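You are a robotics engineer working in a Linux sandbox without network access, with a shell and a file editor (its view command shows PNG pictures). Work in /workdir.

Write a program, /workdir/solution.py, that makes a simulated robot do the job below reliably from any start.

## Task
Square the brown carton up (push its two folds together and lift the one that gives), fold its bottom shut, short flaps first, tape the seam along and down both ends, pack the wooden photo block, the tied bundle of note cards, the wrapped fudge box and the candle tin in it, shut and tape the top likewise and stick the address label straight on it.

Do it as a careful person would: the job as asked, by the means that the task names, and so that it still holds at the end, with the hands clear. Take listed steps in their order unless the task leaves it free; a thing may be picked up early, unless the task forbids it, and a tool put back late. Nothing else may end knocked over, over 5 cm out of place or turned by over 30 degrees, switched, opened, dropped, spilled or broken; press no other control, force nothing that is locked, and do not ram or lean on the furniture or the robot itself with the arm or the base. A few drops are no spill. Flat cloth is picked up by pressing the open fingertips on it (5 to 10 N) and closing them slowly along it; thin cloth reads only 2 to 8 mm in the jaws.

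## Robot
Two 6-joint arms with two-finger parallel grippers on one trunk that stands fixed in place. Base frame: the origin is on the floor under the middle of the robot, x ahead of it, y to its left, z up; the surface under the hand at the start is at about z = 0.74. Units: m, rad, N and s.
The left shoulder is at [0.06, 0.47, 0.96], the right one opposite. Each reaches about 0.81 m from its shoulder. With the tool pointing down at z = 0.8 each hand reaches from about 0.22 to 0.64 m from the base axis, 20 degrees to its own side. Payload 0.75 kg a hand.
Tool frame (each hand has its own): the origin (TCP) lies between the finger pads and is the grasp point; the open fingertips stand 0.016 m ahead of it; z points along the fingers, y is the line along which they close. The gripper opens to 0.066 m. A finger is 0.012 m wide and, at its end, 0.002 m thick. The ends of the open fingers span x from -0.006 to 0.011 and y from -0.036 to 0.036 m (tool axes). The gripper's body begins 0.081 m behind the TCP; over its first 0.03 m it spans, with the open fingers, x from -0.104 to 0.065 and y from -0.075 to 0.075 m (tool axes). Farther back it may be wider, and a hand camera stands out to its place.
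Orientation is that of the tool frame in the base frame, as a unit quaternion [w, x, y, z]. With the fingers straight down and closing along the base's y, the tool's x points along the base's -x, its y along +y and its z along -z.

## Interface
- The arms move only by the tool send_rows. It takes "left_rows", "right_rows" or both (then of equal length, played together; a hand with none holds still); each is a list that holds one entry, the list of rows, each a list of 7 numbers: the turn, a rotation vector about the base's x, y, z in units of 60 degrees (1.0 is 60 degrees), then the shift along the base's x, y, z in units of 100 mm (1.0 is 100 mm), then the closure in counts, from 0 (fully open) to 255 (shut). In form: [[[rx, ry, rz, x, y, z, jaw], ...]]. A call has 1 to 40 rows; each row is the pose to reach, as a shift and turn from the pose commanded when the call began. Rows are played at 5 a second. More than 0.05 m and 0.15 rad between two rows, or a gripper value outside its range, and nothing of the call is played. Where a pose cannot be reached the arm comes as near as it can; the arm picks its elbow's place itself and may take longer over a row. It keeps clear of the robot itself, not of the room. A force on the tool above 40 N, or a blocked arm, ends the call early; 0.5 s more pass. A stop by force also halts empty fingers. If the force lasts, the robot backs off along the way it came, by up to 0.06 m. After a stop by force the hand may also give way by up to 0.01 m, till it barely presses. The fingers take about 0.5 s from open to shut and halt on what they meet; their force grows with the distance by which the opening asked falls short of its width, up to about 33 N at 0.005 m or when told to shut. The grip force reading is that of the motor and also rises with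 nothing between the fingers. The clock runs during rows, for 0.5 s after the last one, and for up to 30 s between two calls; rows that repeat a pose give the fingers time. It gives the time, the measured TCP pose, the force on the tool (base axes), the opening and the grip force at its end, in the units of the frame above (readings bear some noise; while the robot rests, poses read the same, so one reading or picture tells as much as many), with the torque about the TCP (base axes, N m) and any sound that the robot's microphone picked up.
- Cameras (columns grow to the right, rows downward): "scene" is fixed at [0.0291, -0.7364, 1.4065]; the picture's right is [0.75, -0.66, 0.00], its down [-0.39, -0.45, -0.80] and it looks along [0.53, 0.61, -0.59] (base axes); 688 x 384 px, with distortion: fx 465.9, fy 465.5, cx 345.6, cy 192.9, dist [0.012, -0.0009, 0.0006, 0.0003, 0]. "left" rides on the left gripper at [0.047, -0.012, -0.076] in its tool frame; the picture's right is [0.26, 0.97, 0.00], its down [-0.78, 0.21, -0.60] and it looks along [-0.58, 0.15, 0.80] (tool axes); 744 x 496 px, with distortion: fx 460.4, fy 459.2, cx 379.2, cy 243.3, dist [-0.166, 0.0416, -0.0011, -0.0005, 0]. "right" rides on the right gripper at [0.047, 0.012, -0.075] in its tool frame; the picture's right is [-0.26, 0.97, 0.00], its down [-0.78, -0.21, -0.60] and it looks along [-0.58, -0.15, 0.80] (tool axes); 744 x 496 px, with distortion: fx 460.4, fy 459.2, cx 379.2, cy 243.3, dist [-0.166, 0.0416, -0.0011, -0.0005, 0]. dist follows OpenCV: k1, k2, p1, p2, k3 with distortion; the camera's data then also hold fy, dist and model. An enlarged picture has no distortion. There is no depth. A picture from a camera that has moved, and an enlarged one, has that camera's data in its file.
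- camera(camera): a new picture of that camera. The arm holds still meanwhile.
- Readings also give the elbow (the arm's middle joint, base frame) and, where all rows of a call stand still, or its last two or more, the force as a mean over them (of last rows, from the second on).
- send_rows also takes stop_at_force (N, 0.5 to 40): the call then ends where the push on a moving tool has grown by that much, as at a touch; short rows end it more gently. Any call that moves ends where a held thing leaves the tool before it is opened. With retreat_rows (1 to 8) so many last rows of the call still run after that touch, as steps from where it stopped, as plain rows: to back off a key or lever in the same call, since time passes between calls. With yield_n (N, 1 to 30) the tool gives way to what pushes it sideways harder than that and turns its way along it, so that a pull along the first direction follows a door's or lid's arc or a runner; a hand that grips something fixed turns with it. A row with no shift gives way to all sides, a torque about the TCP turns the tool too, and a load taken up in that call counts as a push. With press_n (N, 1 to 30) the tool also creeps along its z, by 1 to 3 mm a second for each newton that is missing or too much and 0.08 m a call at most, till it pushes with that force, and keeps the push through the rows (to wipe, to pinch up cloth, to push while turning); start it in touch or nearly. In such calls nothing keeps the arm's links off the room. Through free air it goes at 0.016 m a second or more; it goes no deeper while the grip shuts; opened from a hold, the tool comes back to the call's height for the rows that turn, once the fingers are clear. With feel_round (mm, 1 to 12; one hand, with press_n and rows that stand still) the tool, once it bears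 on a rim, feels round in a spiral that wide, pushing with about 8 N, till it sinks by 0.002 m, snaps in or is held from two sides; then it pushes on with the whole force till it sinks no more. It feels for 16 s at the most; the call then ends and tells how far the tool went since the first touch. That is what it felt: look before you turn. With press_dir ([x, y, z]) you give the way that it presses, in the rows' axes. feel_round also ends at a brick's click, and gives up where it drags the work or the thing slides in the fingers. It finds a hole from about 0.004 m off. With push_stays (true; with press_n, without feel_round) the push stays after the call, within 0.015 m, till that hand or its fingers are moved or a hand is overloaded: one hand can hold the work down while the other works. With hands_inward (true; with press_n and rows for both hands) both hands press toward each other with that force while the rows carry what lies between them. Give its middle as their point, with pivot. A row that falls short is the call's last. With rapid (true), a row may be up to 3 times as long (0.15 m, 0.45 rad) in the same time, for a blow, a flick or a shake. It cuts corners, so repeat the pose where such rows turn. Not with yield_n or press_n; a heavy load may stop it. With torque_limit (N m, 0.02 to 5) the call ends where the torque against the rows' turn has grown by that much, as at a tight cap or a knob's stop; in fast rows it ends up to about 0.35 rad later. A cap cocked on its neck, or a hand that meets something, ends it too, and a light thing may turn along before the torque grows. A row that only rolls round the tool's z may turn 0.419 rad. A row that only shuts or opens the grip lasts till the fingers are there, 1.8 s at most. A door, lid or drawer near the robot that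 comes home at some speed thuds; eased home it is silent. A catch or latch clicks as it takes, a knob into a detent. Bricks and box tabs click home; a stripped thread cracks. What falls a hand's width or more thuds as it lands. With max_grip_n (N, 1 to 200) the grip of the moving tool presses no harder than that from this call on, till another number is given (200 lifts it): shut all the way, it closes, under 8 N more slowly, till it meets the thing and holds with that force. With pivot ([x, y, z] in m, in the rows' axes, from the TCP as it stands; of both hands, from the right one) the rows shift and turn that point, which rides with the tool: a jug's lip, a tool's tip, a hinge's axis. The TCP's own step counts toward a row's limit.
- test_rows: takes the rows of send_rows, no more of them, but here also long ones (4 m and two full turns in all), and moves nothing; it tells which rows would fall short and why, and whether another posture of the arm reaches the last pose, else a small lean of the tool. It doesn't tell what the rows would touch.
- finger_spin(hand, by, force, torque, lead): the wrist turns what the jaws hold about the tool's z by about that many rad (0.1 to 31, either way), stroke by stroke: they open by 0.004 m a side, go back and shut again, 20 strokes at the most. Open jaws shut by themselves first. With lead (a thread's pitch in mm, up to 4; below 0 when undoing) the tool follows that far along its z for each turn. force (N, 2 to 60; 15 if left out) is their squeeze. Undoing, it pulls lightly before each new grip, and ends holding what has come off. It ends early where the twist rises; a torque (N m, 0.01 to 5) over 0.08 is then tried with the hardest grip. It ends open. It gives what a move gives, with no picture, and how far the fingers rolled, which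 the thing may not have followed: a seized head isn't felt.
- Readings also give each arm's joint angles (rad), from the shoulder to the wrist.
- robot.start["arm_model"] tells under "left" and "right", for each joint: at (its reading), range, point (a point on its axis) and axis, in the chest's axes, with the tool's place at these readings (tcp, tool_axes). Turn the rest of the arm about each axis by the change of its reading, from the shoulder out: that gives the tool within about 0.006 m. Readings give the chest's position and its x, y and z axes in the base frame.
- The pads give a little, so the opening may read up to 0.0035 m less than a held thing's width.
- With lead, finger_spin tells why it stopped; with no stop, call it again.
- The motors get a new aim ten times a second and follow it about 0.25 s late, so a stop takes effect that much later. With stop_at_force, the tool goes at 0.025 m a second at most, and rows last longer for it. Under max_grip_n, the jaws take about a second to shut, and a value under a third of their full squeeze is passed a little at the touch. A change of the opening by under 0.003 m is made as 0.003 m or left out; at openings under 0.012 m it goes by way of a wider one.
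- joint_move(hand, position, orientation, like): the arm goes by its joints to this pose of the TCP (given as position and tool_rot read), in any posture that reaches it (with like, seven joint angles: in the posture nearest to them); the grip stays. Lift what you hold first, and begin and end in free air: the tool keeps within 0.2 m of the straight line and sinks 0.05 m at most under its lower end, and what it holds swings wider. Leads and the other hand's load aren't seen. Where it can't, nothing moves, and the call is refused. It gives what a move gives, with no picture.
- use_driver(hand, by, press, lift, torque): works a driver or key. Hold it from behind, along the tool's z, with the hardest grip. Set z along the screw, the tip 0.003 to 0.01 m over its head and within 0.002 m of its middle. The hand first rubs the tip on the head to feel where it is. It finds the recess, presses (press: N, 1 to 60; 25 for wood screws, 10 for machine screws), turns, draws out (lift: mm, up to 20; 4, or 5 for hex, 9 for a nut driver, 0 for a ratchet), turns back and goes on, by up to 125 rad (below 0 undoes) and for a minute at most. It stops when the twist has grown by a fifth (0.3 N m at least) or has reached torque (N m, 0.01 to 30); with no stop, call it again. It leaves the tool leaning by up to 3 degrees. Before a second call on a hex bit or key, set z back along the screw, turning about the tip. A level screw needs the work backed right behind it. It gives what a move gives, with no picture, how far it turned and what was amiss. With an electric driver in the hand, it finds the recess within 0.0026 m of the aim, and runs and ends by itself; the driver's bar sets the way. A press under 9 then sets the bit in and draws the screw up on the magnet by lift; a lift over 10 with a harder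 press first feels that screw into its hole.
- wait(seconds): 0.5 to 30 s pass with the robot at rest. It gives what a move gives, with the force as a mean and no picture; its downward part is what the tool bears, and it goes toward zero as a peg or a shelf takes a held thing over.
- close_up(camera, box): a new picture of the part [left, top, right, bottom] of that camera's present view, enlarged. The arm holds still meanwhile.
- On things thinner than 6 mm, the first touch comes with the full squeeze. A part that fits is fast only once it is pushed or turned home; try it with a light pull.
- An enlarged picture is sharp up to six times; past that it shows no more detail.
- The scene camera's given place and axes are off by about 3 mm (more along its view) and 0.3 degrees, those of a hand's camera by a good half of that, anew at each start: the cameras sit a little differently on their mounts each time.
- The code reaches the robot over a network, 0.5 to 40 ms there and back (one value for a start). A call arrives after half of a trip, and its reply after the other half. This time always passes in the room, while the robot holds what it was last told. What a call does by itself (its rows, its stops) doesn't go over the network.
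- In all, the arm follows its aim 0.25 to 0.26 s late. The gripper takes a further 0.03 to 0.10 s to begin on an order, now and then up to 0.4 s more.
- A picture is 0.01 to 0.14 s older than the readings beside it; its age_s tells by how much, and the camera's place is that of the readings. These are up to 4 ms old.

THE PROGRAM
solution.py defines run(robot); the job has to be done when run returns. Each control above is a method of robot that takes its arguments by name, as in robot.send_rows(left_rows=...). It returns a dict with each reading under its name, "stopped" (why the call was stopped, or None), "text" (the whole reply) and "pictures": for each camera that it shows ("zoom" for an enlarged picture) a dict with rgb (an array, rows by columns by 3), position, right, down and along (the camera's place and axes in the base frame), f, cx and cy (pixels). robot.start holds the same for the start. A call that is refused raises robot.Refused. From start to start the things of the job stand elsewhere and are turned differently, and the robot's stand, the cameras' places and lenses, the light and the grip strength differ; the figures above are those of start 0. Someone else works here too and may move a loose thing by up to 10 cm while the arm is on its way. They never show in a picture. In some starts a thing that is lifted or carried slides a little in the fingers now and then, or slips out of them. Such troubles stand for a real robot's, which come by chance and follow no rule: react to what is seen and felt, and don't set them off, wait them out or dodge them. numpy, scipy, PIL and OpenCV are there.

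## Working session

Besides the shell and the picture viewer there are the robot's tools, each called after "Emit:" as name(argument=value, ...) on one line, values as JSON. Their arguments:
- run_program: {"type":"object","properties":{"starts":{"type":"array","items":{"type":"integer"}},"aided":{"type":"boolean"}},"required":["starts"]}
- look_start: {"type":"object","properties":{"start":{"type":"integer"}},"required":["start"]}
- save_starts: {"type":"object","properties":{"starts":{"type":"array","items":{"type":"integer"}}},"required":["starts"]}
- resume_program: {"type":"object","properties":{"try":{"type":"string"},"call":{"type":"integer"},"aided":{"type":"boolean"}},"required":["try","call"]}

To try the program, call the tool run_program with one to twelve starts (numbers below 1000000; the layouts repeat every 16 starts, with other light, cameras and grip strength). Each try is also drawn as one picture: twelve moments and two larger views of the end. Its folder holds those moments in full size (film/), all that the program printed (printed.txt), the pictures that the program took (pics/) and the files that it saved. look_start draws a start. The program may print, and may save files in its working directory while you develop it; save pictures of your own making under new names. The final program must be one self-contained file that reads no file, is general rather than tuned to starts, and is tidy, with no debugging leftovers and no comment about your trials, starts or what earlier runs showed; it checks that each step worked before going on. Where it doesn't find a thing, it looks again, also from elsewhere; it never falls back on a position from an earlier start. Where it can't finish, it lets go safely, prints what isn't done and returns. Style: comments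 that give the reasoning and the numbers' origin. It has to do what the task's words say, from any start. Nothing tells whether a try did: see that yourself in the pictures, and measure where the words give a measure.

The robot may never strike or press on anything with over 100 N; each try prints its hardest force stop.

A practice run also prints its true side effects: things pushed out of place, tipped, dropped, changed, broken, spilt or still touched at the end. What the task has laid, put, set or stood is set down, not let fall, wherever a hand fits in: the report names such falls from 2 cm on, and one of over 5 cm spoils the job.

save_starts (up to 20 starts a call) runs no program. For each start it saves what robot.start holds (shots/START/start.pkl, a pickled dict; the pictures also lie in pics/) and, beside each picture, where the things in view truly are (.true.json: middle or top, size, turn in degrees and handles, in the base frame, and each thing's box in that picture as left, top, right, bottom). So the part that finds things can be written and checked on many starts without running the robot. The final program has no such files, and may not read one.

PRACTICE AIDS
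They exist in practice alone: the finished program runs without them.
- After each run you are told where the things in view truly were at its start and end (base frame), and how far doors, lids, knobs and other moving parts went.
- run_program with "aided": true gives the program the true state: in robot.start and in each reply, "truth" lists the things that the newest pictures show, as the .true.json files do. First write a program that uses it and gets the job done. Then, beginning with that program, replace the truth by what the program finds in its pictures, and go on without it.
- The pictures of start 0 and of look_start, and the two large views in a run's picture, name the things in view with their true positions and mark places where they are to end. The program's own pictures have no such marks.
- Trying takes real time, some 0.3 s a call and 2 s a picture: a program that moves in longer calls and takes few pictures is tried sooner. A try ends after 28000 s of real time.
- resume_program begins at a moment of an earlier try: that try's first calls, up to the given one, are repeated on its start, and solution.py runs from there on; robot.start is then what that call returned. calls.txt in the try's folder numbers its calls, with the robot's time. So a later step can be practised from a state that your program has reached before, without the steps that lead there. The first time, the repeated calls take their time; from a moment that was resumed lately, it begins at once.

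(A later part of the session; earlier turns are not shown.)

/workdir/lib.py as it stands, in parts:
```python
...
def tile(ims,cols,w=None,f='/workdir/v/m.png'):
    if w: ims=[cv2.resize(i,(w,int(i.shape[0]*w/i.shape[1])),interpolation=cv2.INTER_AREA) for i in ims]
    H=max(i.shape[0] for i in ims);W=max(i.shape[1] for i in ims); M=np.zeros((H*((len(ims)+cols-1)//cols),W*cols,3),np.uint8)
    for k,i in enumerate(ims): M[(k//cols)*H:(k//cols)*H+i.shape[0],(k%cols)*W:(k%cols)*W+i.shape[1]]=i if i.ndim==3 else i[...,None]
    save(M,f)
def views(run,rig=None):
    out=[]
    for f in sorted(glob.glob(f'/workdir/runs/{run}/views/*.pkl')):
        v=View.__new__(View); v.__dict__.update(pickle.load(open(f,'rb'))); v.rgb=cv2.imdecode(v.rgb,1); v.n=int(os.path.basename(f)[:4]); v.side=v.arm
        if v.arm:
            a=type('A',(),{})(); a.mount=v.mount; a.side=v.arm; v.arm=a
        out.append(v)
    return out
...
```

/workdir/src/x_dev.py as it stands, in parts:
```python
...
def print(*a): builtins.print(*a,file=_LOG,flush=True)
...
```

```bash
cd /workdir && grep -v "heard" runs/071_start9/out.txt | cut -c1-140; python3 - <<'E'
from lib import *
V=[v for v in views('071_start9') if v.side]; print([v.n for v in V])
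tile([v.rgb[40:400,130:620] for v in V],2,650)
E
```

```text
[282] wall roller [-109    0  -11] sl -58 F [-8  5 -7]  
[283] down roller [-109    0  -61] sl -56 F [-4  0 -1]  
[289] out roller [-172    0  -75] sl -43 F [ 7 -5 -2] SNAP 
[290] up roller [-171   -2   32] sl -15 F [-4  3 -6]  
[306] wall roller [-108    1  -11] sl -59 F [-7  5 -7]  
[307] down roller [-108    0  -45] sl -54 F [-2  0 -2]  
[308] -48 roller [-107   -1  -50] sl -49 F [-8  4 -6]  
[309] -45 roller [-106   -2  -49] sl -46 F [-8  4 -7]  
[310] -42 roller [-106   -2  -49] sl -43 F [-7  4 -6]  
[311] -39 roller [-106   -1  -49] sl -40 F [-8  3 -6]  
[312] -36 roller [-107   -1  -48] sl -37 F [-7  3 -6]  
[313] -33 roller [-107   -1  -47] sl -34 F [-9  4 -6]  
[314] -30 roller [-108   -1  -47] sl -31 F [-9  5 -6]  
[315] -27 roller [-109   -1  -47] sl -28 F [-8  3 -4]  
[316] -24 roller [-109   -2  -45] sl -25 F [-8  5 -5]  
[317] -21 roller [-111   -2  -44] sl -22 F [-9  3 -4]  
[318] off roller [-138    0  -43] sl -21 F [ 5 -3 -4]  
[319] up roller [-167    1   35] sl -16 F [ 0  2 -7]  
END
[296, 325]
```

View /workdir/v/m.png

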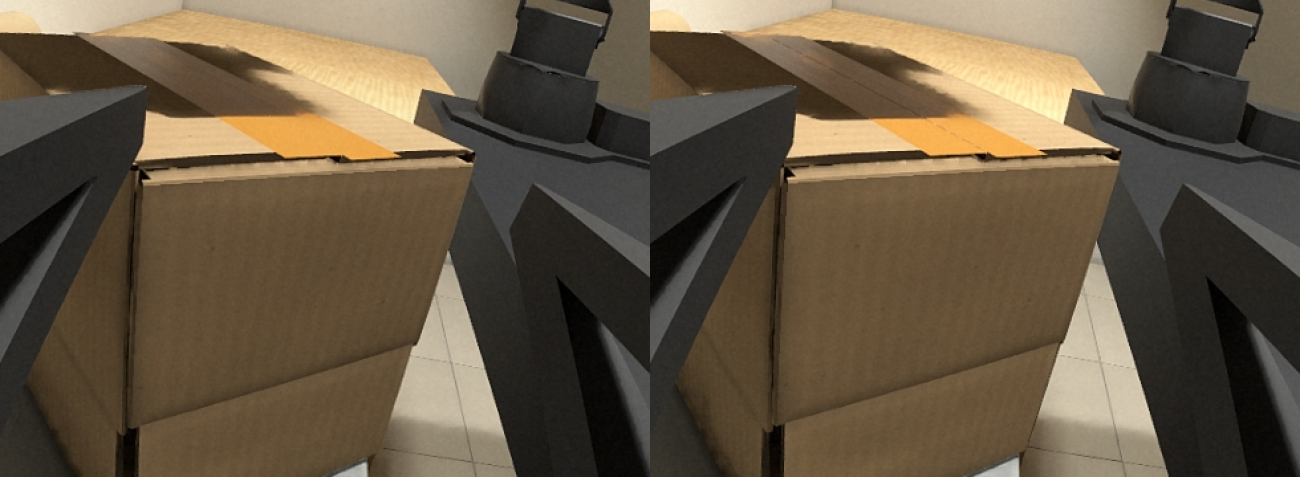

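```bash
cd /workdir && ls src ex runs | head -80 && wc -l src/*.py && cat src/k_tape.py
```

```text
ex:
common.py
cut1.py
cut2.py
cut3.py
cut4.py
cut5.py
cut6.py

runs:
002_start0
003_start0
004_start0
005_start7
006_start7
007_start7
008_start7
009_start7
010_start7
011_start9
012_start14
013_start3
014_start3
015_start0
016_start0
016_start11
016_start3
017_start0
017_start11
018_start0
018_start11
019_start11
020_start11
021_start11
022_start11
023_start11
024_start11
025_start11
026_start11
027_start11
028_start11
029_start11
030_start11
031_start11
032_start11
033_start11
034_start11
035_start11
036_start11
037_start11
038_start11
039_start11
040_start11
041_start11
042_start11
043_start11
044_start11
045_start11
046_start16
046_start17
046_start18
046_start19
046_start20
046_start21
046_start22
046_start23
047_start11
048_start11
049_start11
050_start11
051_start11
052_start11
053_start11
054_start11
055_start11
056_start11
057_start11
058_start11
059_start11
060_start11
   126 src/a_base.py
    34 src/b_cam.py
    67 src/c_kin.py
   119 src/c_room.py
   256 src/d_arm.py
   188 src/e_calib.py
   165 src/f_sight.py
   207 src/g_things.py
   305 src/h_bench.py
   157 src/i_carry.py
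   328 src/j_carton.py
   161 src/k_tape.py
    74 src/l_pack.py
    92 src/m_label.py
    77 src/w_main.py
    98 src/x_dev.py
  2454 total


ROLLER = vec(0, 0, GUN_AXIS)
GUN_GRIP = at_tip(vec(-0.185, 0.031, GUN_AXIS - 0.017), aim(-Z, -Y))  # on the handle, as near the roll as there is room
GUN_LOAD = 0.6
HANDLE = 0.022

# The roller's way in the box's axes: x, height over the top, the gun's slant, and the push along x and z. The roller
# has a radius of 0.012 m. On the far wall the slant keeps the blade off the tape until it is to cut.
UP_AND_HALFWAY = [(0.14, -0.052, 25, 0, 0), (0.114, -0.052, 25, -3, 0), (0.114, 0.006, 25, -3, 0), (0.113, 0.021, 25, 0, 0),
                  (0.095, 0.021, 20, 0, 0), (0.095, 0.01, 20, 0, -3), (0.06, 0.01, 10, 0, -3), (0.03, 0.01, 3, 0, -3)]
ACROSS_AND_DOWN = [(-0.03, 0.01, -20, 0, -3), (-0.1, 0.01, -58, 0, -3), (-0.122, 0.012, -58, 0, 0), (-0.122, -0.014, -58, 0, 0),
                   (-0.114, -0.014, -58, 2.5, 0), (-0.114, -0.036, -58, 2.5, -1.5), (-0.114, -0.068, -50, 2.5, -1.5)]
CUTTING = [(-0.114, -0.068, slant, 2.5, 0) for slant in (-46, -42, -38, -34, -30)]
AWAY = [(-0.14, -0.068, -38, 0, 0), (-0.16, 0.04, -15, 0, 0), (-0.05, 0.09, 0, 0, 0)]
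READY = (0.2, -0.04, 0)


def gun_at(box, x, z, slant, *_):
    """The gun's pose with its roller over the seam's line. At no slant the handle points straight up."""
    u = -vec(math.sin(slant * DEG), 0, math.cos(slant * DEG))
    return box.T @ pose((x, 0, box.top + z), np.column_stack([u, cross(-Y, u), -Y])) @ pose(-ROLLER)


def holding_seam(box, z):
    """The left hand's open fingers press both long flaps down, at the end that is taped last."""
    return box.T @ hand_at((-0.06, 0, box.top + z), -20, 0, Y)


def holding_margin(box, x, z):
    """The left hand presses beside the tape's track, leaning out of the gun's way."""
    return box.T @ hand_at((x, 0.057, box.top + z), -15, 40, vec(-1, -0.3, 0))


def gun_sweep(bench, poses):
    return Sweep((Hand(bench.right, G @ GUN_GRIP, HANDLE, True) for G in poses),
                 (part.moved(G) for G in poses for part in bench.gun.parts))


def taping_sweep(bench, box):
    holds = [holding_seam(box, 0), holding_seam(box, 0.07), holding_margin(box, -0.04, 0), holding_margin(box, -0.13, 0.05)]
    return Sweep(Hand(bench.left, T, OPEN) for T in holds) + gun_sweep(
        bench, [gun_at(box, *stop) for stop in [READY] + UP_AND_HALFWAY[::2] + ACROSS_AND_DOWN[::2] + CUTTING[-1:] + AWAY])


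def raising(lying, ready, x, y, roll):
    """The gun's poses from lying to hanging ready; x, y is where the grip is while the gun is tipped up.

    Held level, it would twist in the fingers, so its nose stays on the table until it hangs steeply. It is first
    swung to point left, and the hand rolls a little, as that is the way which the wrist's range allows.
    """
    grip, yaw, poses = apply(lying, GUN_GRIP[:3, 3]), place_of(lying)[2], []
    for s in np.linspace(0, 1, 25):
        up = max(0, (s - 0.3) / 0.7)
        R = (rot_z(np.interp(s, (0, 0.3, 1), (yaw, 0.45 * yaw + 55 * DEG, 100 * DEG))) @ rot_y(up * 63 * DEG) @
             rot_x(-roll * DEG * max(0, 1 - 2 * up)))
        p = grip + vec(x - grip[0], y - grip[1], 0) * min(1, 2 * s) - R @ GUN_GRIP[:3, 3]
        if up:
            p[2] = TABLE - 0.008 * R[2, 0]
        poses.append(pose(p, R))
    a, b = apply(poses[-1], GUN_GRIP[:3, 3]), apply(ready, GUN_GRIP[:3, 3])
    turn = math.atan2(ready[1, 2], ready[0, 2]) % (2 * math.pi) - 100 * DEG
    for s in np.linspace(0, 1, 25)[1:]:
        R = rot_z(100 * DEG + turn * s) @ rot_y((63 + 27 * min(1, 2 * s)) * DEG)
        poses.append(pose(a + (b - a) * s + 0.04 * math.sin(math.pi * s) * Z - R @ GUN_GRIP[:3, 3], R))
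    return poses


def plan_raising(bench, box):
    arm, ready = bench.right, gun_at(box, *READY)
    solids = [solid.grown(-0.005) for solid in bench.fixtures(bench.gun)] + box.solids

    def merit(option):
        poses = raising(bench.gun.T, ready, *option)
        first = arm.chain.ik(poses[0] @ GUN_GRIP, True)
        # The forearm's roll starts near its limit, which has to be the one that it then turns away from.
        return -1 if first is None or first[3] < 0 else gun_sweep(bench, poses[:8] + poses[8::3]).merit(solids, ease=0.06)

    options = [(abs(x - 0.42) + abs(y + 0.48) + roll / 50, (x, y, roll))
               for x in (0.38, 0.42) for y in (-0.48, -0.52, -0.57) for roll in (5, 7.5, 10, 13, 16)]
    return choose(options, merit, "raising the tape gun")


def take_gun(bench):
    gun, arm, box = bench.gun, bench.right, bench.box
    bench.confirm(gun, bench.view([arm], gun, apply(gun.T, (-0.14, 0.04, 0.03)), vec(-0.15, 0, 1), 0.33))
    way = raising(gun.T, gun_at(box, *READY), *plan_raising(bench, box))
    make_room(bench, gun_sweep(bench, way[::2]))
    T = way[0] @ GUN_GRIP
    bench.travel(arm, shifted(T, 0.07 * Z), flip=True, jaw=OPEN)
    bench.settle(arm)
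    bench.go(arm, T, step=0.012)
    if arm.lag[2] < 0.006:
        bench.grip(arm, SHUT, max_grip_n=200)
    if abs(arm.width - HANDLE) > 0.005:
        bench.grip(arm, OPEN)
        bench.shift(arm, 0.08 * Z)
        raise Failed("the fingers miss the tape gun's handle")
    bench.hold(arm, gun, GUN_GRIP, 0)
    bench.gun_way = way
    move_gun(bench, range(1, len(way)))


def move_gun(bench, stations):
    """Along a part of the gun's way. The hand bears none of the weight at first, then some, then all."""
    arm = bench.right
    for share, group in itertools.groupby(stations, lambda k: (k >= 8) + (k >= 25)):
        arm.load = GUN_LOAD * share / 2
        bench.play({arm: [bench.gun_way[k] @ arm.grasp for k in group]})
        bench.check_grip(arm)


def return_gun(bench):
    """Lay the gun back where it was, by the way it came."""
    arm, way = bench.right, bench.gun_way
    bench.travel(arm, way[-1] @ arm.grasp, flip=True)
    move_gun(bench, range(len(way) - 2, -1, -1))
    bench.release(arm, OPEN)
    bench.shift(arm, 0.08 * Z, step=0.015)
    bench.park(arm)


def roll_tape(bench, stops):
    arm, box = bench.right, bench.box
    arm.push_at = apply(inv(arm.grasp), ROLLER)
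    for stop in stops:
        arm.push = box.T[:3, :3] @ vec(stop[3], 0, stop[4])
        bench.go(arm, gun_at(box, *stop) @ arm.grasp, step=0.008)


def tape_seam(bench):
    """The left hand holds the flaps shut while the right one rolls tape up one end, along the seam and down the other."""
    left, box = bench.left, bench.box
    make_room(bench, taping_sweep(bench, box))
    bench.park(left)
    bench.attempt(take_gun)
    bench.see_box(arms=[left])
    bench.travel(left, holding_seam(box, 0.07), jaw=OPEN)
    left.push = -10 * Z
    bench.go(left, holding_seam(box, 0.002), step=0.006)
    box.flaps[:] = 90 * DEG
    roll_tape(bench, UP_AND_HALFWAY)
    # The tape now keeps the flaps down. The left hand makes way, but still has to hold the box against the tape's pull.
    left.push = np.zeros(3)
    bench.go(left, holding_seam(box, 0.03), shifted(holding_seam(box, 0.05), box.T[:3, :3] @ vec(-0.07, 0.03, 0)))
    bench.swing(left, holding_margin(box, -0.13, 0.05))
    bench.go(left, holding_margin(box, -0.04, 0.03), jaw=SHUT)
    left.push = -12 * Z
    bench.go(left, holding_margin(box, -0.04, 0.002), step=0.008)
    roll_tape(bench, ACROSS_AND_DOWN)
    for stop in CUTTING:
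        roll_tape(bench, [stop])
        if "snap" in bench.heard:
            break
    roll_tape(bench, AWAY[:2])
    left.push = np.zeros(3)
    bench.shift(left, box.T[:3, :3] @ vec(0, 0.04, 0.04))
    bench.park(left)
    roll_tape(bench, AWAY[2:])
    return_gun(bench)
    bench.see_box()
```

```bash
cd /workdir && cat ex/common.py && cat src/x_dev.py && cat gl.py && ls -t ex | head
```

```text
def rl(d,tag):
    G=inv(d.box.T)@d.right.pose@inv(d.right.grasp); u=G[:3,0]
    print(f'[{d.n}]',tag,'roller',np.round((apply(G,ROLLER)-d.box.top*Z)*1e3).astype(int),f'sl {math.degrees(math.atan2(-u[0],-u[2])):.0f}','F',np.round(d.right.force@d.box.T[:3,:3]).astype(int),'SNAP' if 'snap' in d.heard else '','rip' if 'rip\n' in d.heard+'\n' else '')
def szoom(d,p,half=60):
    u=(d.mem.get('sv') or d.mem.setdefault('sv',d.look(None))).project(p); u=np.clip(u,(half,half*.56),(688-half,384-half*.56)); return d.zoom(None,[u[0]-half,u[1]-half*.56,u[0]+half,u[1]+half*.56])


import pickle, builtins, os, time, traceback, sys
np.set_printoptions(suppress=True,precision=4,linewidth=200)
_LOG=open('out.txt','w')
def print(*a): builtins.print(*a,file=_LOG,flush=True)
RESUME=None; STOP=99; main=None; SPY=True
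_D=None
class _P(pickle.Pickler):
    def persistent_id(s,o): return o.__name__ if isinstance(o,type) and globals().get(o.__name__) is o and o.__module__=='<run_path>' else None
class _U(pickle.Unpickler):
    def persistent_load(s,n): return globals()[n]
def where(n=2):
    f=sys._getframe(1); names=[]
    while f:
        c=f.f_code.co_name
        if c not in('call','play','go','both','shift','grip','swing','look','placed','attempt','where','check','accept','_accept','_baccept','recover','travel','run','picture') and not c.startswith(('<','_')) and f.f_code.co_filename==where.__code__.co_filename: names.append(c)
        f=f.f_back
    return '<'.join(names[:n])
TRUE={'photo block':'wooden photo block','note cards':'tied bundle of note cards','fudge box':'wrapped fudge box','candle tin':'candle tin','tape gun':'red tape gun','address label':'address label'}
def true_place(d,name):
    t=d.truth.get(TRUE.get(name))
    if name=='box':
        t=d.truth.get('brown carton inside')
        return t and vec(*t['top'][:2],t['yaw']*DEG)
    if not t: return None
    T=pose(t['centre'],rot_z(t['yaw']*DEG))
    if name=='tape gun': T=T@pose((0.1455,-0.0475,0))
    if name=='address label': T=T@pose(R=rot_z(math.pi/2))
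    return place_of(T)
def _err(name,p):
    t=true_place(_D,name)
    return '' if t is None else f' err {np.round((p[:2]-t[:2])*1e3,1)} {wrap(p[2]-t[2],math.pi)/DEG:.1f}'
def flapstate(d):
    return ' '.join(''.join(w[0] for w in k[13:].replace(' flap','').split())+f"={t['now']:.0f}" for k,t in sorted(d.truth.items()) if 'now' in t and 'carton' in k and abs(t['now'])>1.5 and k[13:] not in('back wall','right wall'))
_ta,_ba=Thing.accept,Box.accept
def _accept(s,fit,colour):
    ok=_ta(s,fit,colour); print(f'[{_D.n}]   {"saw" if ok else "NOT"} {s.name} {np.round(fit.p*(1,1,1/DEG),3)} sup {fit.support:.2f} col {colour:.2f}{_err(s.name,fit.p)} @{where(3)}'); return ok
def _baccept(s,fit):
    ok=_ba(s,fit); print(f'[{_D.n}]   {"saw" if ok else "NOT"} box {np.round(fit.p[:2],3)} {np.round(fit.p[2:]/DEG)} sup {fit.support:.2f}{_err("box",fit.p)} | {flapstate(_D)} @{where(3)}'); return ok
Thing.accept,Box.accept=_accept,_baccept
class Dev(Bench):
    def __init__(s,robot):
        s.n=0; s.truth={}; s.now={}; s.log=[]; s.last=robot.start; s.mem={}; s.k=0; s.t=0; s.said=None
        Bench.__init__(s,robot); s.note(robot.start)
    def note(s,r):
        if r.get('truth'): s.now={t['name']:t for t in r['truth']}; s.truth.update(s.now)
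    def call(s,name,**kw):
        s.n+=1
        try: r=Bench.call(s,name,**kw)
        except s.robot.Refused as e: print(f'[{s.n}] REFUSED {name} {e} @{where()}'); raise
        s.last=r; s.note(r)
        ex=[l for l in r['text'].split('\n') if not l.startswith(('left_','right_','chest','time','left joints','right joints','stops so far'))]
        if ex and name not in('camera','close_up'):
            key=(ex[0][:10],where())
            if key!=s.said: print(f'[{s.n}] !',[e[:260] for e in ex],'@',where())
            s.said=key
        if 'time' in r: s.t=r['time']
        s.log.append((s.n,name,where(3),{k:v for k,v in kw.items() if 'rows' not in k},[(a.pose,a.goal,a.force,a.width) for a in s.arms],r.get('truth')))
        return r
    def recover(s,why): print(f'[{s.n}] RETRY: {why}'); Bench.recover(s,why)
    def hold(s,arm,thing,*a): print(f'[{s.n}]   {arm.side} holds {thing.name} w={arm.width}'); Bench.hold(s,arm,thing,*a)
    def placed(s,view,source):
        v=Bench.placed(s,view,source); d=dict(v.__dict__); d['arm']=source and source.side; d['truth']=s.now; d['mount']=source and source.mount
        d['hands']=[(a.q.copy(),a.width) for a in s.arms]; d['where']=where(3); d['poses']=[a.pose for a in s.arms]
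        d['box']=s.box and (s.box.state,s.box.rim); d['grey']=source and s.grey.get(source.side); d['table']=TABLE
        d['rgb']=cv2.imencode('.png',v.rgb)[1]; os.makedirs('views',exist_ok=True); pickle.dump(d,open(f'views/{s.n:04d}.pkl','wb')); return v
    def show(s,a,tag='',F=np.eye(4)):
        e=rotvec(a.pose[:3,:3]@a.goal[:3,:3].T)/DEG
        print(f"[{s.n}] {tag} {a.side[0]} tip={np.round(apply(inv(F),a.tip),4)} lag={np.round(a.lag@F[:3,:3]*1000,1)} rot={np.round(e,1)} F={np.round(a.force@F[:3,:3],1)} w={a.width}")
    def mark(s,name):
        st={k:v for k,v in s.__dict__.items() if k not in('robot','log','last')}
        os.makedirs('marks',exist_ok=True); f=open(f'marks/{name}.pkl','wb'); _P(f).dump(st); f.close(); print('== mark',name,'call',s.n,'t',round(s.t))
    def spy(s,tag=''):
        v=s.look(None); t=true_place(s,'box'); print(f'[{s.n}] spy',tag,t is not None and np.round(t*(1,1,1/DEG),3),flapstate(s)); return v
def upgrade(d):
    for old,new in zip(d.wares+[d.flat,d.gun,d.label],wares()+[flat_carton(),tape_gun(),address_label()]):
        place=old.place; old.__dict__.update(new.__dict__); old.place=place
def steps(d,stop=99):
    acts=[a for _,acts in STEPS for a in acts]
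    while d.k<min(stop,len(acts)):
        t0=time.process_time(); a=acts[d.k]; a(d); d.k+=1
        if a is plan_spots: print('   ',{k:np.round(np.multiply(v,(1,1,1/DEG,1/DEG)[:len(v)]),3).tolist() for k,v in d.spots.items()},d.front,d.edge)
        if SPY and d.k>3: d.spy()
        print(f'   {a.__name__} done, cpu {time.process_time()-t0:.0f}'); d.mark(d.k)
def run(robot):
    global _D
    if RESUME:
        d=Dev.__new__(Dev); d.__dict__.update(_U(open(f'/workdir/runs/{RESUME[0]}/marks/{RESUME[1]}.pkl','rb')).load()); d.robot=robot; d.log=[]; d.last=robot.start
        upgrade(d)
    else: d=Dev(robot)
    _D=d
    try:
        if main: main(d,d.left,d.right)
        else: steps(d,STOP)
        print('END')
    except Exception as e: print(f'[{d.n}] FAILED',repr(e),[f'{f.name}:{f.lineno}' for f in traceback.extract_tb(e.__traceback__)][2:])
    finally: pickle.dump(d.log,open('log.pkl','wb'))
# gun truth in the hand and roller in the box: gl.py run from to
from lib import *
run=sys.argv[1] if sys.argv[1]!='-' else last(); a,b=int(sys.argv[2]),int(sys.argv[3])
B=None
for n,name,w,kw,arms,tr in pickle.load(open(f'runs/{run}/log.pkl','rb')):
    T={t['name']:t for t in tr or []}
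    if 'brown carton inside' in T:
        t=T['brown carton inside']; y=t['yaw']*DEG
        if math.cos(y+50*DEG)<0: y+=math.pi
        B=pose(t['top'],rot_z(y))
    if a<=n<=b and 'red tape gun' in T:
        g=T['red tape gun']; P,Gl,F,wd=arms[1]; G=P@inv(GUN_GRIP)
        c=apply(inv(G),g['centre'])-(-0.1455,0.0475,GUN_AXIS); h=apply(inv(G),g['handles'][0])-(-0.2388,0.031,GUN_AXIS)
        u=inv(B)[:3,:3]@G[:3,0]
        print(n,w.split('<')[0][:9],'c',np.round(c*1e3).astype(int),'h',np.round(h*1e3).astype(int),'tilt',g['tilt'],'| roller',np.round(apply(inv(B)@G,ROLLER)*1e3).astype(int),'goal',np.round(apply(inv(B)@Gl@inv(GUN_GRIP),ROLLER)*1e3).astype(int),f'sl {math.degrees(math.atan2(-u[0],-u[2])):.0f}','box',np.round(B[:2,3]*1e3).astype(int),f'{place_of(B)[2]/DEG:.0f}')
cut6.py
cut5.py
cut4.py
cut3.py
cut2.py
common.py
cut1.py
```

```bash
cd /workdir && cat ex/cut6.py && cat runs/071_start9/out.txt | cut -c1-200 && ls runs/052_start11 runs/054_start11 runs/056_start11 && cat lib.py
```

```text
RESUME=('067_start9','margin')
def rp(d): return apply(inv(d.box.T)@d.right.pose@inv(d.right.grasp),ROLLER)-d.box.top*Z
def main(bench,L,R):
    left, box = bench.left, bench.box; home=box.place.copy()
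    def lookat():
        roll_tape(bench,[(-0.17,0.04,-15,0,0)]); rl(bench,'up'); box.place=home
        left.push = np.zeros(3); bench.shift(left, box.T[:3, :3] @ vec(0, 0.04, 0.04)); bench.park(left)
        roll_tape(bench,[(-0.05,0.09,0,0,0)])
        bench.view([left],box,apply(box.T,(-0.1,0,box.top-0.04)),box.T[:3,:3]@vec(-0.7,0.7,0.5),0.22); bench.park(left)
    def again(dy):
        bench.travel(left, holding_margin(box, -0.04, 0.03), jaw=SHUT)
        left.push = -12 * Z
        bench.go(left, holding_margin(box, -0.04, 0.002), step=0.008)
        box.place=home+dy*box.T[:3,1]; roll_tape(bench,[(-0.05,0.03,-20,0,0),(-0.05,0.01,-20,0,-3)])
    down=[(-0.1, 0.01, -58, 0, -3), (-0.122, 0.012, -58, 0, 0), (-0.122, -0.004, -58, 0, 0),(-0.112, -0.004, -58, 2.5, 0)]
    roll_tape(bench,[(-0.03, 0.01, -20, 0, -3)]+down); rl(bench,'wall')
    roll_tape(bench,[(-0.112,-0.058,-56,2.5,-1.5)]); rl(bench,'down')
    for k in range(1,14):
        roll_tape(bench,[(-0.112-0.01*k,-0.058-0.0025*k,-56+2*k,0,0)])
        if 'snap' in bench.heard: break
    rl(bench,'out'); lookat()
    again(-0.046)
    roll_tape(bench,down); rl(bench,'wall')
    roll_tape(bench,[(-0.112,-0.04,-54,2.5,-1.5)]); rl(bench,'down')
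    for sl in range(-48,-20,3):
        roll_tape(bench,[(-0.112,-0.042,sl,3.5,-1)]); rl(bench,sl)
        if 'snap' in bench.heard: break
    roll_tape(bench,[(-0.14,-0.042,sl,0,0)]); rl(bench,'off'); lookat()
[282] wall roller [-109    0  -11] sl -58 F [-8  5 -7]  
[283] down roller [-109    0  -61] sl -56 F [-4  0 -1]  
[289] ! ['heard: snap'] @ roll_tape<main
[289] out roller [-172    0  -75] sl -43 F [ 7 -5 -2] SNAP 
[290] up roller [-171   -2   32] sl -15 F [-4  3 -6]  
[306] wall roller [-108    1  -11] sl -59 F [-7  5 -7]  
[307] down roller [-108    0  -45] sl -54 F [-2  0 -2]  
[308] -48 roller [-107   -1  -50] sl -49 F [-8  4 -6]  
[309] -45 roller [-106   -2  -49] sl -46 F [-8  4 -7]  
[310] -42 roller [-106   -2  -49] sl -43 F [-7  4 -6]  
[311] -39 roller [-106   -1  -49] sl -40 F [-8  3 -6]  
[312] -36 roller [-107   -1  -48] sl -37 F [-7  3 -6]  
[313] -33 roller [-107   -1  -47] sl -34 F [-9  4 -6]  
[314] -30 roller [-108   -1  -47] sl -31 F [-9  5 -6]  
[315] -27 roller [-109   -1  -47] sl -28 F [-8  3 -4]  
[316] -24 roller [-109   -2  -45] sl -25 F [-8  5 -5]  
[317] -21 roller [-111   -2  -44] sl -22 F [-9  3 -4]  
[318] off roller [-138    0  -43] sl -21 F [ 5 -3 -4]  
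[319] up roller [-167    1   35] sl -16 F [ 0  2 -7]  
END
runs/052_start11:
calls.txt
film
film.png
log.pkl
marks
out.txt
pics
printed.txt
solution.py
views

runs/054_start11:
calls.txt
film
film.png
log.pkl
marks
out.txt
pics
printed.txt
solution.py
views

runs/056_start11:
calls.txt
film
film.png
log.pkl
marks
out.txt
pics
printed.txt
solution.py
views
import json,pickle,glob,os,sys,time
from PIL import Image
for _f in sorted(glob.glob('/workdir/src/[a-w]_*.py')): exec(compile(open(_f).read(),_f,'exec'))
np.set_printoptions(suppress=True,precision=4,linewidth=200)
def load(path):
    j=json.load(open(path.replace('.png','.json'))); j['rgb']=np.array(Image.open(path).convert('RGB')); return View(j)
def save(a,f='/workdir/v/m.png'): Image.fromarray(a).save(f)
class FakeRobot:
    def __init__(s,start): s.start=start
def fake_rig(n=0): return Rig(FakeRobot(pickle.load(open(f'/workdir/shots/{n}/start.pkl','rb'))))
def tile(ims,cols,w=None,f='/workdir/v/m.png'):
    if w: ims=[cv2.resize(i,(w,int(i.shape[0]*w/i.shape[1])),interpolation=cv2.INTER_AREA) for i in ims]
    H=max(i.shape[0] for i in ims);W=max(i.shape[1] for i in ims); M=np.zeros((H*((len(ims)+cols-1)//cols),W*cols,3),np.uint8)
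    for k,i in enumerate(ims): M[(k//cols)*H:(k//cols)*H+i.shape[0],(k%cols)*W:(k%cols)*W+i.shape[1]]=i if i.ndim==3 else i[...,None]
    save(M,f)
def views(run,rig=None):
    out=[]
    for f in sorted(glob.glob(f'/workdir/runs/{run}/views/*.pkl')):
        v=View.__new__(View); v.__dict__.update(pickle.load(open(f,'rb'))); v.rgb=cv2.imdecode(v.rgb,1); v.n=int(os.path.basename(f)[:4]); v.side=v.arm
        if v.arm:
            a=type('A',(),{})(); a.mount=v.mount; a.side=v.arm; v.arm=a
        out.append(v)
    return out
def last(): return sorted(os.listdir('/workdir/runs'))[-1]
def ortho(v,F,u0,u1,v0,v1,res=0.0005,grid=0.01):
    us=np.arange(u0,u1,res); vs=np.arange(v1,v0,-res)
    P=apply(F,np.stack(np.broadcast_arrays(us[None,:],vs[:,None],0.0),-1)); uv=v.project(P).astype(np.float32)
    im=cv2.remap(v.rgb,uv[...,0],uv[...,1],cv2.INTER_CUBIC)
    if grid:
        for a in np.arange(math.ceil(u0/grid),u1/grid):
            for b in np.arange(math.ceil(v0/grid),v1/grid):
                big=a%5==0 and b%5==0; c=(int(round((a*grid-u0)/res)),int(round((v1-b*grid)/res))); cv2.circle(im,c,2 if big else 1,(0,255,0) if big else (0,255,255),-1)
                if big: cv2.putText(im,f'{a*grid*1000:.0f},{b*grid*1000:.0f}',(c[0]+2,c[1]-3),0,0.33,(0,255,0))
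    return im
def overlay(v,parts,col=(0,255,0),im=None):
    im=v.rgb.copy() if im is None else im; eye=v.T[:3,3]
    for k,p in enumerate(parts):
        e=apply(p.T,p.edges(eye,0.006))
        if not len(e): continue
        keep=np.ones(len(e),bool)
        for j,q in enumerate(parts):
            if j!=k: keep&=~q.grown(-0.0005).hides(eye,e.mean(1))
        for a,b in v.project(e[keep]):
            if max(abs(a).max(),abs(b).max())<5000: cv2.line(im,tuple((a*16).astype(int)),tuple(((a+b)*8).astype(int)),col,1,cv2.LINE_AA,4)
    return im
```

```bash
cd /workdir && cat runs/056_start11/out.txt 2>/dev/null| cut -c1-220 | tail -50; tail -30 runs/056_start11/printed.txt | cut -c1-250; ls runs/056_start11/pics runs/056_start11/film
```

```text
  [230] ! ['heard: rip, rip, rip']
[230] (-0.1, 0.179, -58) [-99.3   0.9 176.3] al -57.1
[232] (-0.122, 0.155, -58) [-123.5    0.5  156.3] al -57.4
[233] (-0.114, 0.155, -58) [-116.3   -1.   149.7] al -58.6
[234] (-0.114, 0.13, -58) [-116.    -0.2  129.5] al -57.3
[235] (-0.114, 0.101, -58) [-116.    -0.2  100.5] al -57.3
  [236] ! ['heard: snap']
[236] (-0.114, 0.101, -46) [-114.5   -0.4   96.3] al -46.7
  [240] ! ['heard: rip']
[240] (-0.03, 0.179, -20) [-31.3   1.4 183.7] al -19.7
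  [241] ! ['heard: rip, rip, rip']
[241] (-0.1, 0.179, -58) [-99.5   0.9 179.4] al -57.3
[243] (-0.122, 0.155, -58) [-122.8    0.2  155.8] al -57.2
[244] (-0.114, 0.155, -58) [-116.2   -2.3  148.2] al -58.4
[245] (-0.114, 0.13, -58) [-116.2   -0.3  129. ] al -57.4
[246] (-0.114, 0.10700000000000001, -58) [-116.1   -0.1  105.9] al -57.4
[247] (-0.114, 0.10700000000000001, -46) [-114.2   -1.4  101.9] al -46.5
[248] (-0.114, 0.10700000000000001, -42) [-114.    -0.8  102.7] al -42.9
[249] (-0.114, 0.10700000000000001, -38) [-116.2   -1.4  106.8] al -39.1
[250] (-0.114, 0.10700000000000001, -34) [-119.5   -1.9  109.1] al -34.9
[251] (-0.114, 0.10700000000000001, -30) [-122.6   -1.4  110.5] al -30.9
  [255] ! ['heard: snap, rip']
[255] (-0.03, 0.179, -20) [-30.9   4.  183.5] al -19.5
  [256] ! ['heard: rip, rip, rip']
[256] (-0.1, 0.179, -58) [-99.1   2.1 179.6] al -57.5
[258] (-0.122, 0.155, -58) [-122.3    0.4  156.9] al -57.4
  [259] ! ['heard: rip']
[259] (-0.114, 0.155, -58) [-116.    -0.9  150.7] al -58.4
[260] (-0.114, 0.13, -58) [-116.2    0.6  130. ] al -57.4
[261] (-0.114, 0.11300000000000002, -58) [-115.9    0.7  113.2] al -57.3
[262] (-0.114, 0.11300000000000002, -46) [-114.1    0.4  108.4] al -46.4
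[263] (-0.114, 0.11300000000000002, -42) [-113.6   -0.7  109.1] al -42.7
  [264] ! ['heard: snap']
[264] (-0.114, 0.11300000000000002, -38) [-114.5   -1.   111.1] al -38.8
[272]  ([0.313, -0.054, 0.859], -52.0, 90) bb=90.3 fb=90.1 lb=90.0 lw=87.7 rb=90.0
== mark taped call 272
runs/056_start11/film:
00_428s.png
01_428s.png
02_453s.png
03_453s.png
04_481s.png
05_481s.png
06_509s.png
07_509s.png
08_513s.png
09_513s.png
10_514s.png
11_514s.png

runs/056_start11/pics:
322_left.json
322_left.png
323_scene.json
323_scene.png
```

```bash
cd /workdir && cat runs/056_start11/out.txt | cut -c1-200 | head -30; grep -n "def main" -A45 runs/056_start11/solution.py | cut -c1-260; cat runs/056_start11/printed.txt | tail -20
```

```text
  [230] ! ['heard: rip, rip, rip']
[230] (-0.1, 0.179, -58) [-99.3   0.9 176.3] al -57.1
[232] (-0.122, 0.155, -58) [-123.5    0.5  156.3] al -57.4
[233] (-0.114, 0.155, -58) [-116.3   -1.   149.7] al -58.6
[234] (-0.114, 0.13, -58) [-116.    -0.2  129.5] al -57.3
[235] (-0.114, 0.101, -58) [-116.    -0.2  100.5] al -57.3
  [236] ! ['heard: snap']
[236] (-0.114, 0.101, -46) [-114.5   -0.4   96.3] al -46.7
  [240] ! ['heard: rip']
[240] (-0.03, 0.179, -20) [-31.3   1.4 183.7] al -19.7
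  [241] ! ['heard: rip, rip, rip']
[241] (-0.1, 0.179, -58) [-99.5   0.9 179.4] al -57.3
[243] (-0.122, 0.155, -58) [-122.8    0.2  155.8] al -57.2
[244] (-0.114, 0.155, -58) [-116.2   -2.3  148.2] al -58.4
[245] (-0.114, 0.13, -58) [-116.2   -0.3  129. ] al -57.4
[246] (-0.114, 0.10700000000000001, -58) [-116.1   -0.1  105.9] al -57.4
[247] (-0.114, 0.10700000000000001, -46) [-114.2   -1.4  101.9] al -46.5
[248] (-0.114, 0.10700000000000001, -42) [-114.    -0.8  102.7] al -42.9
[249] (-0.114, 0.10700000000000001, -38) [-116.2   -1.4  106.8] al -39.1
[250] (-0.114, 0.10700000000000001, -34) [-119.5   -1.9  109.1] al -34.9
[251] (-0.114, 0.10700000000000001, -30) [-122.6   -1.4  110.5] al -30.9
  [255] ! ['heard: snap, rip']
[255] (-0.03, 0.179, -20) [-30.9   4.  183.5] al -19.5
  [256] ! ['heard: rip, rip, rip']
[256] (-0.1, 0.179, -58) [-99.1   2.1 179.6] al -57.5
[258] (-0.122, 0.155, -58) [-122.3    0.4  156.9] al -57.4
  [259] ! ['heard: rip']
[259] (-0.114, 0.155, -58) [-116.    -0.9  150.7] al -58.4
[260] (-0.114, 0.13, -58) [-116.2    0.6  130. ] al -57.4
[261] (-0.114, 0.11300000000000002, -58) [-115.9    0.7  113.2] al -57.3
800:def main(d,L,R):
801-    B=d.mem['B']; P=lambda *p:apply(B,p); ex,ey=B[:3,0],B[:3,1]; s=-ex; H=inv(pose((0.000,-0.0035,0)))@d.mem['H']; d.mem['H']=H; R.push_at=inv(H)[:3,3]; y=0.0
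802-    def go(x,z,al,f=(0,0),say=True,**kw):
803-        R.push=-ex*f[0]-Z*f[1]; d.go(R,gun_at(P(x,y,z),s,al*DEG)@H,step=0.008,**kw)
804-        G=R.pose@inv(H)
805-        if say: print(f'[{d.n}]',(x,z,al),np.round(apply(inv(B),G[:3,3])*1e3,1),'al',round(math.degrees(math.asin(G[:3,0]@s)),1))
806-        return 'snap' in d.last['text']
807-    for k,depth in enumerate((0.068,0.062,0.056)):
808-        z=0.169-depth; al=-58
809-        if k: go(-0.15,0.21,-20,say=0); go(-0.03,0.2,-20,say=0); go(-0.03,0.179,-20,(0,3))
810-        go(-0.10,0.179,al,(0,3))
811-        go(-0.122,0.181,al,(0,0),0); go(-0.122,0.155,al); go(-0.114,0.155,al,(-2.5,0));
812-        go(-0.114,0.13,al,(-2.5,1.5)); go(-0.114,z,al,(-2.5,1.5))
813-        for a in (-46,-42,-38,-34,-30):
814-            if go(-0.114,z,a,(-2.5,0)): break
815-        go(-0.14,z,-38,say=0)
816-    go(-0.16,0.21,-10,say=0)
817-    L.push=np.zeros(3); d.shift(L,Z*0.03+ey*0.03); d.shift(L,Z*0.03+ey*0.02-ex*0.08,jaw=OPEN)
818-    go(-0.05,0.25,0,say=0); d.swing(L,eye_pose(L,P(-0.27,0.08,0.2),P(-0.1,0,0.13),30*DEG)); d.look(L); d.cstate(); d.mark('taped')
```

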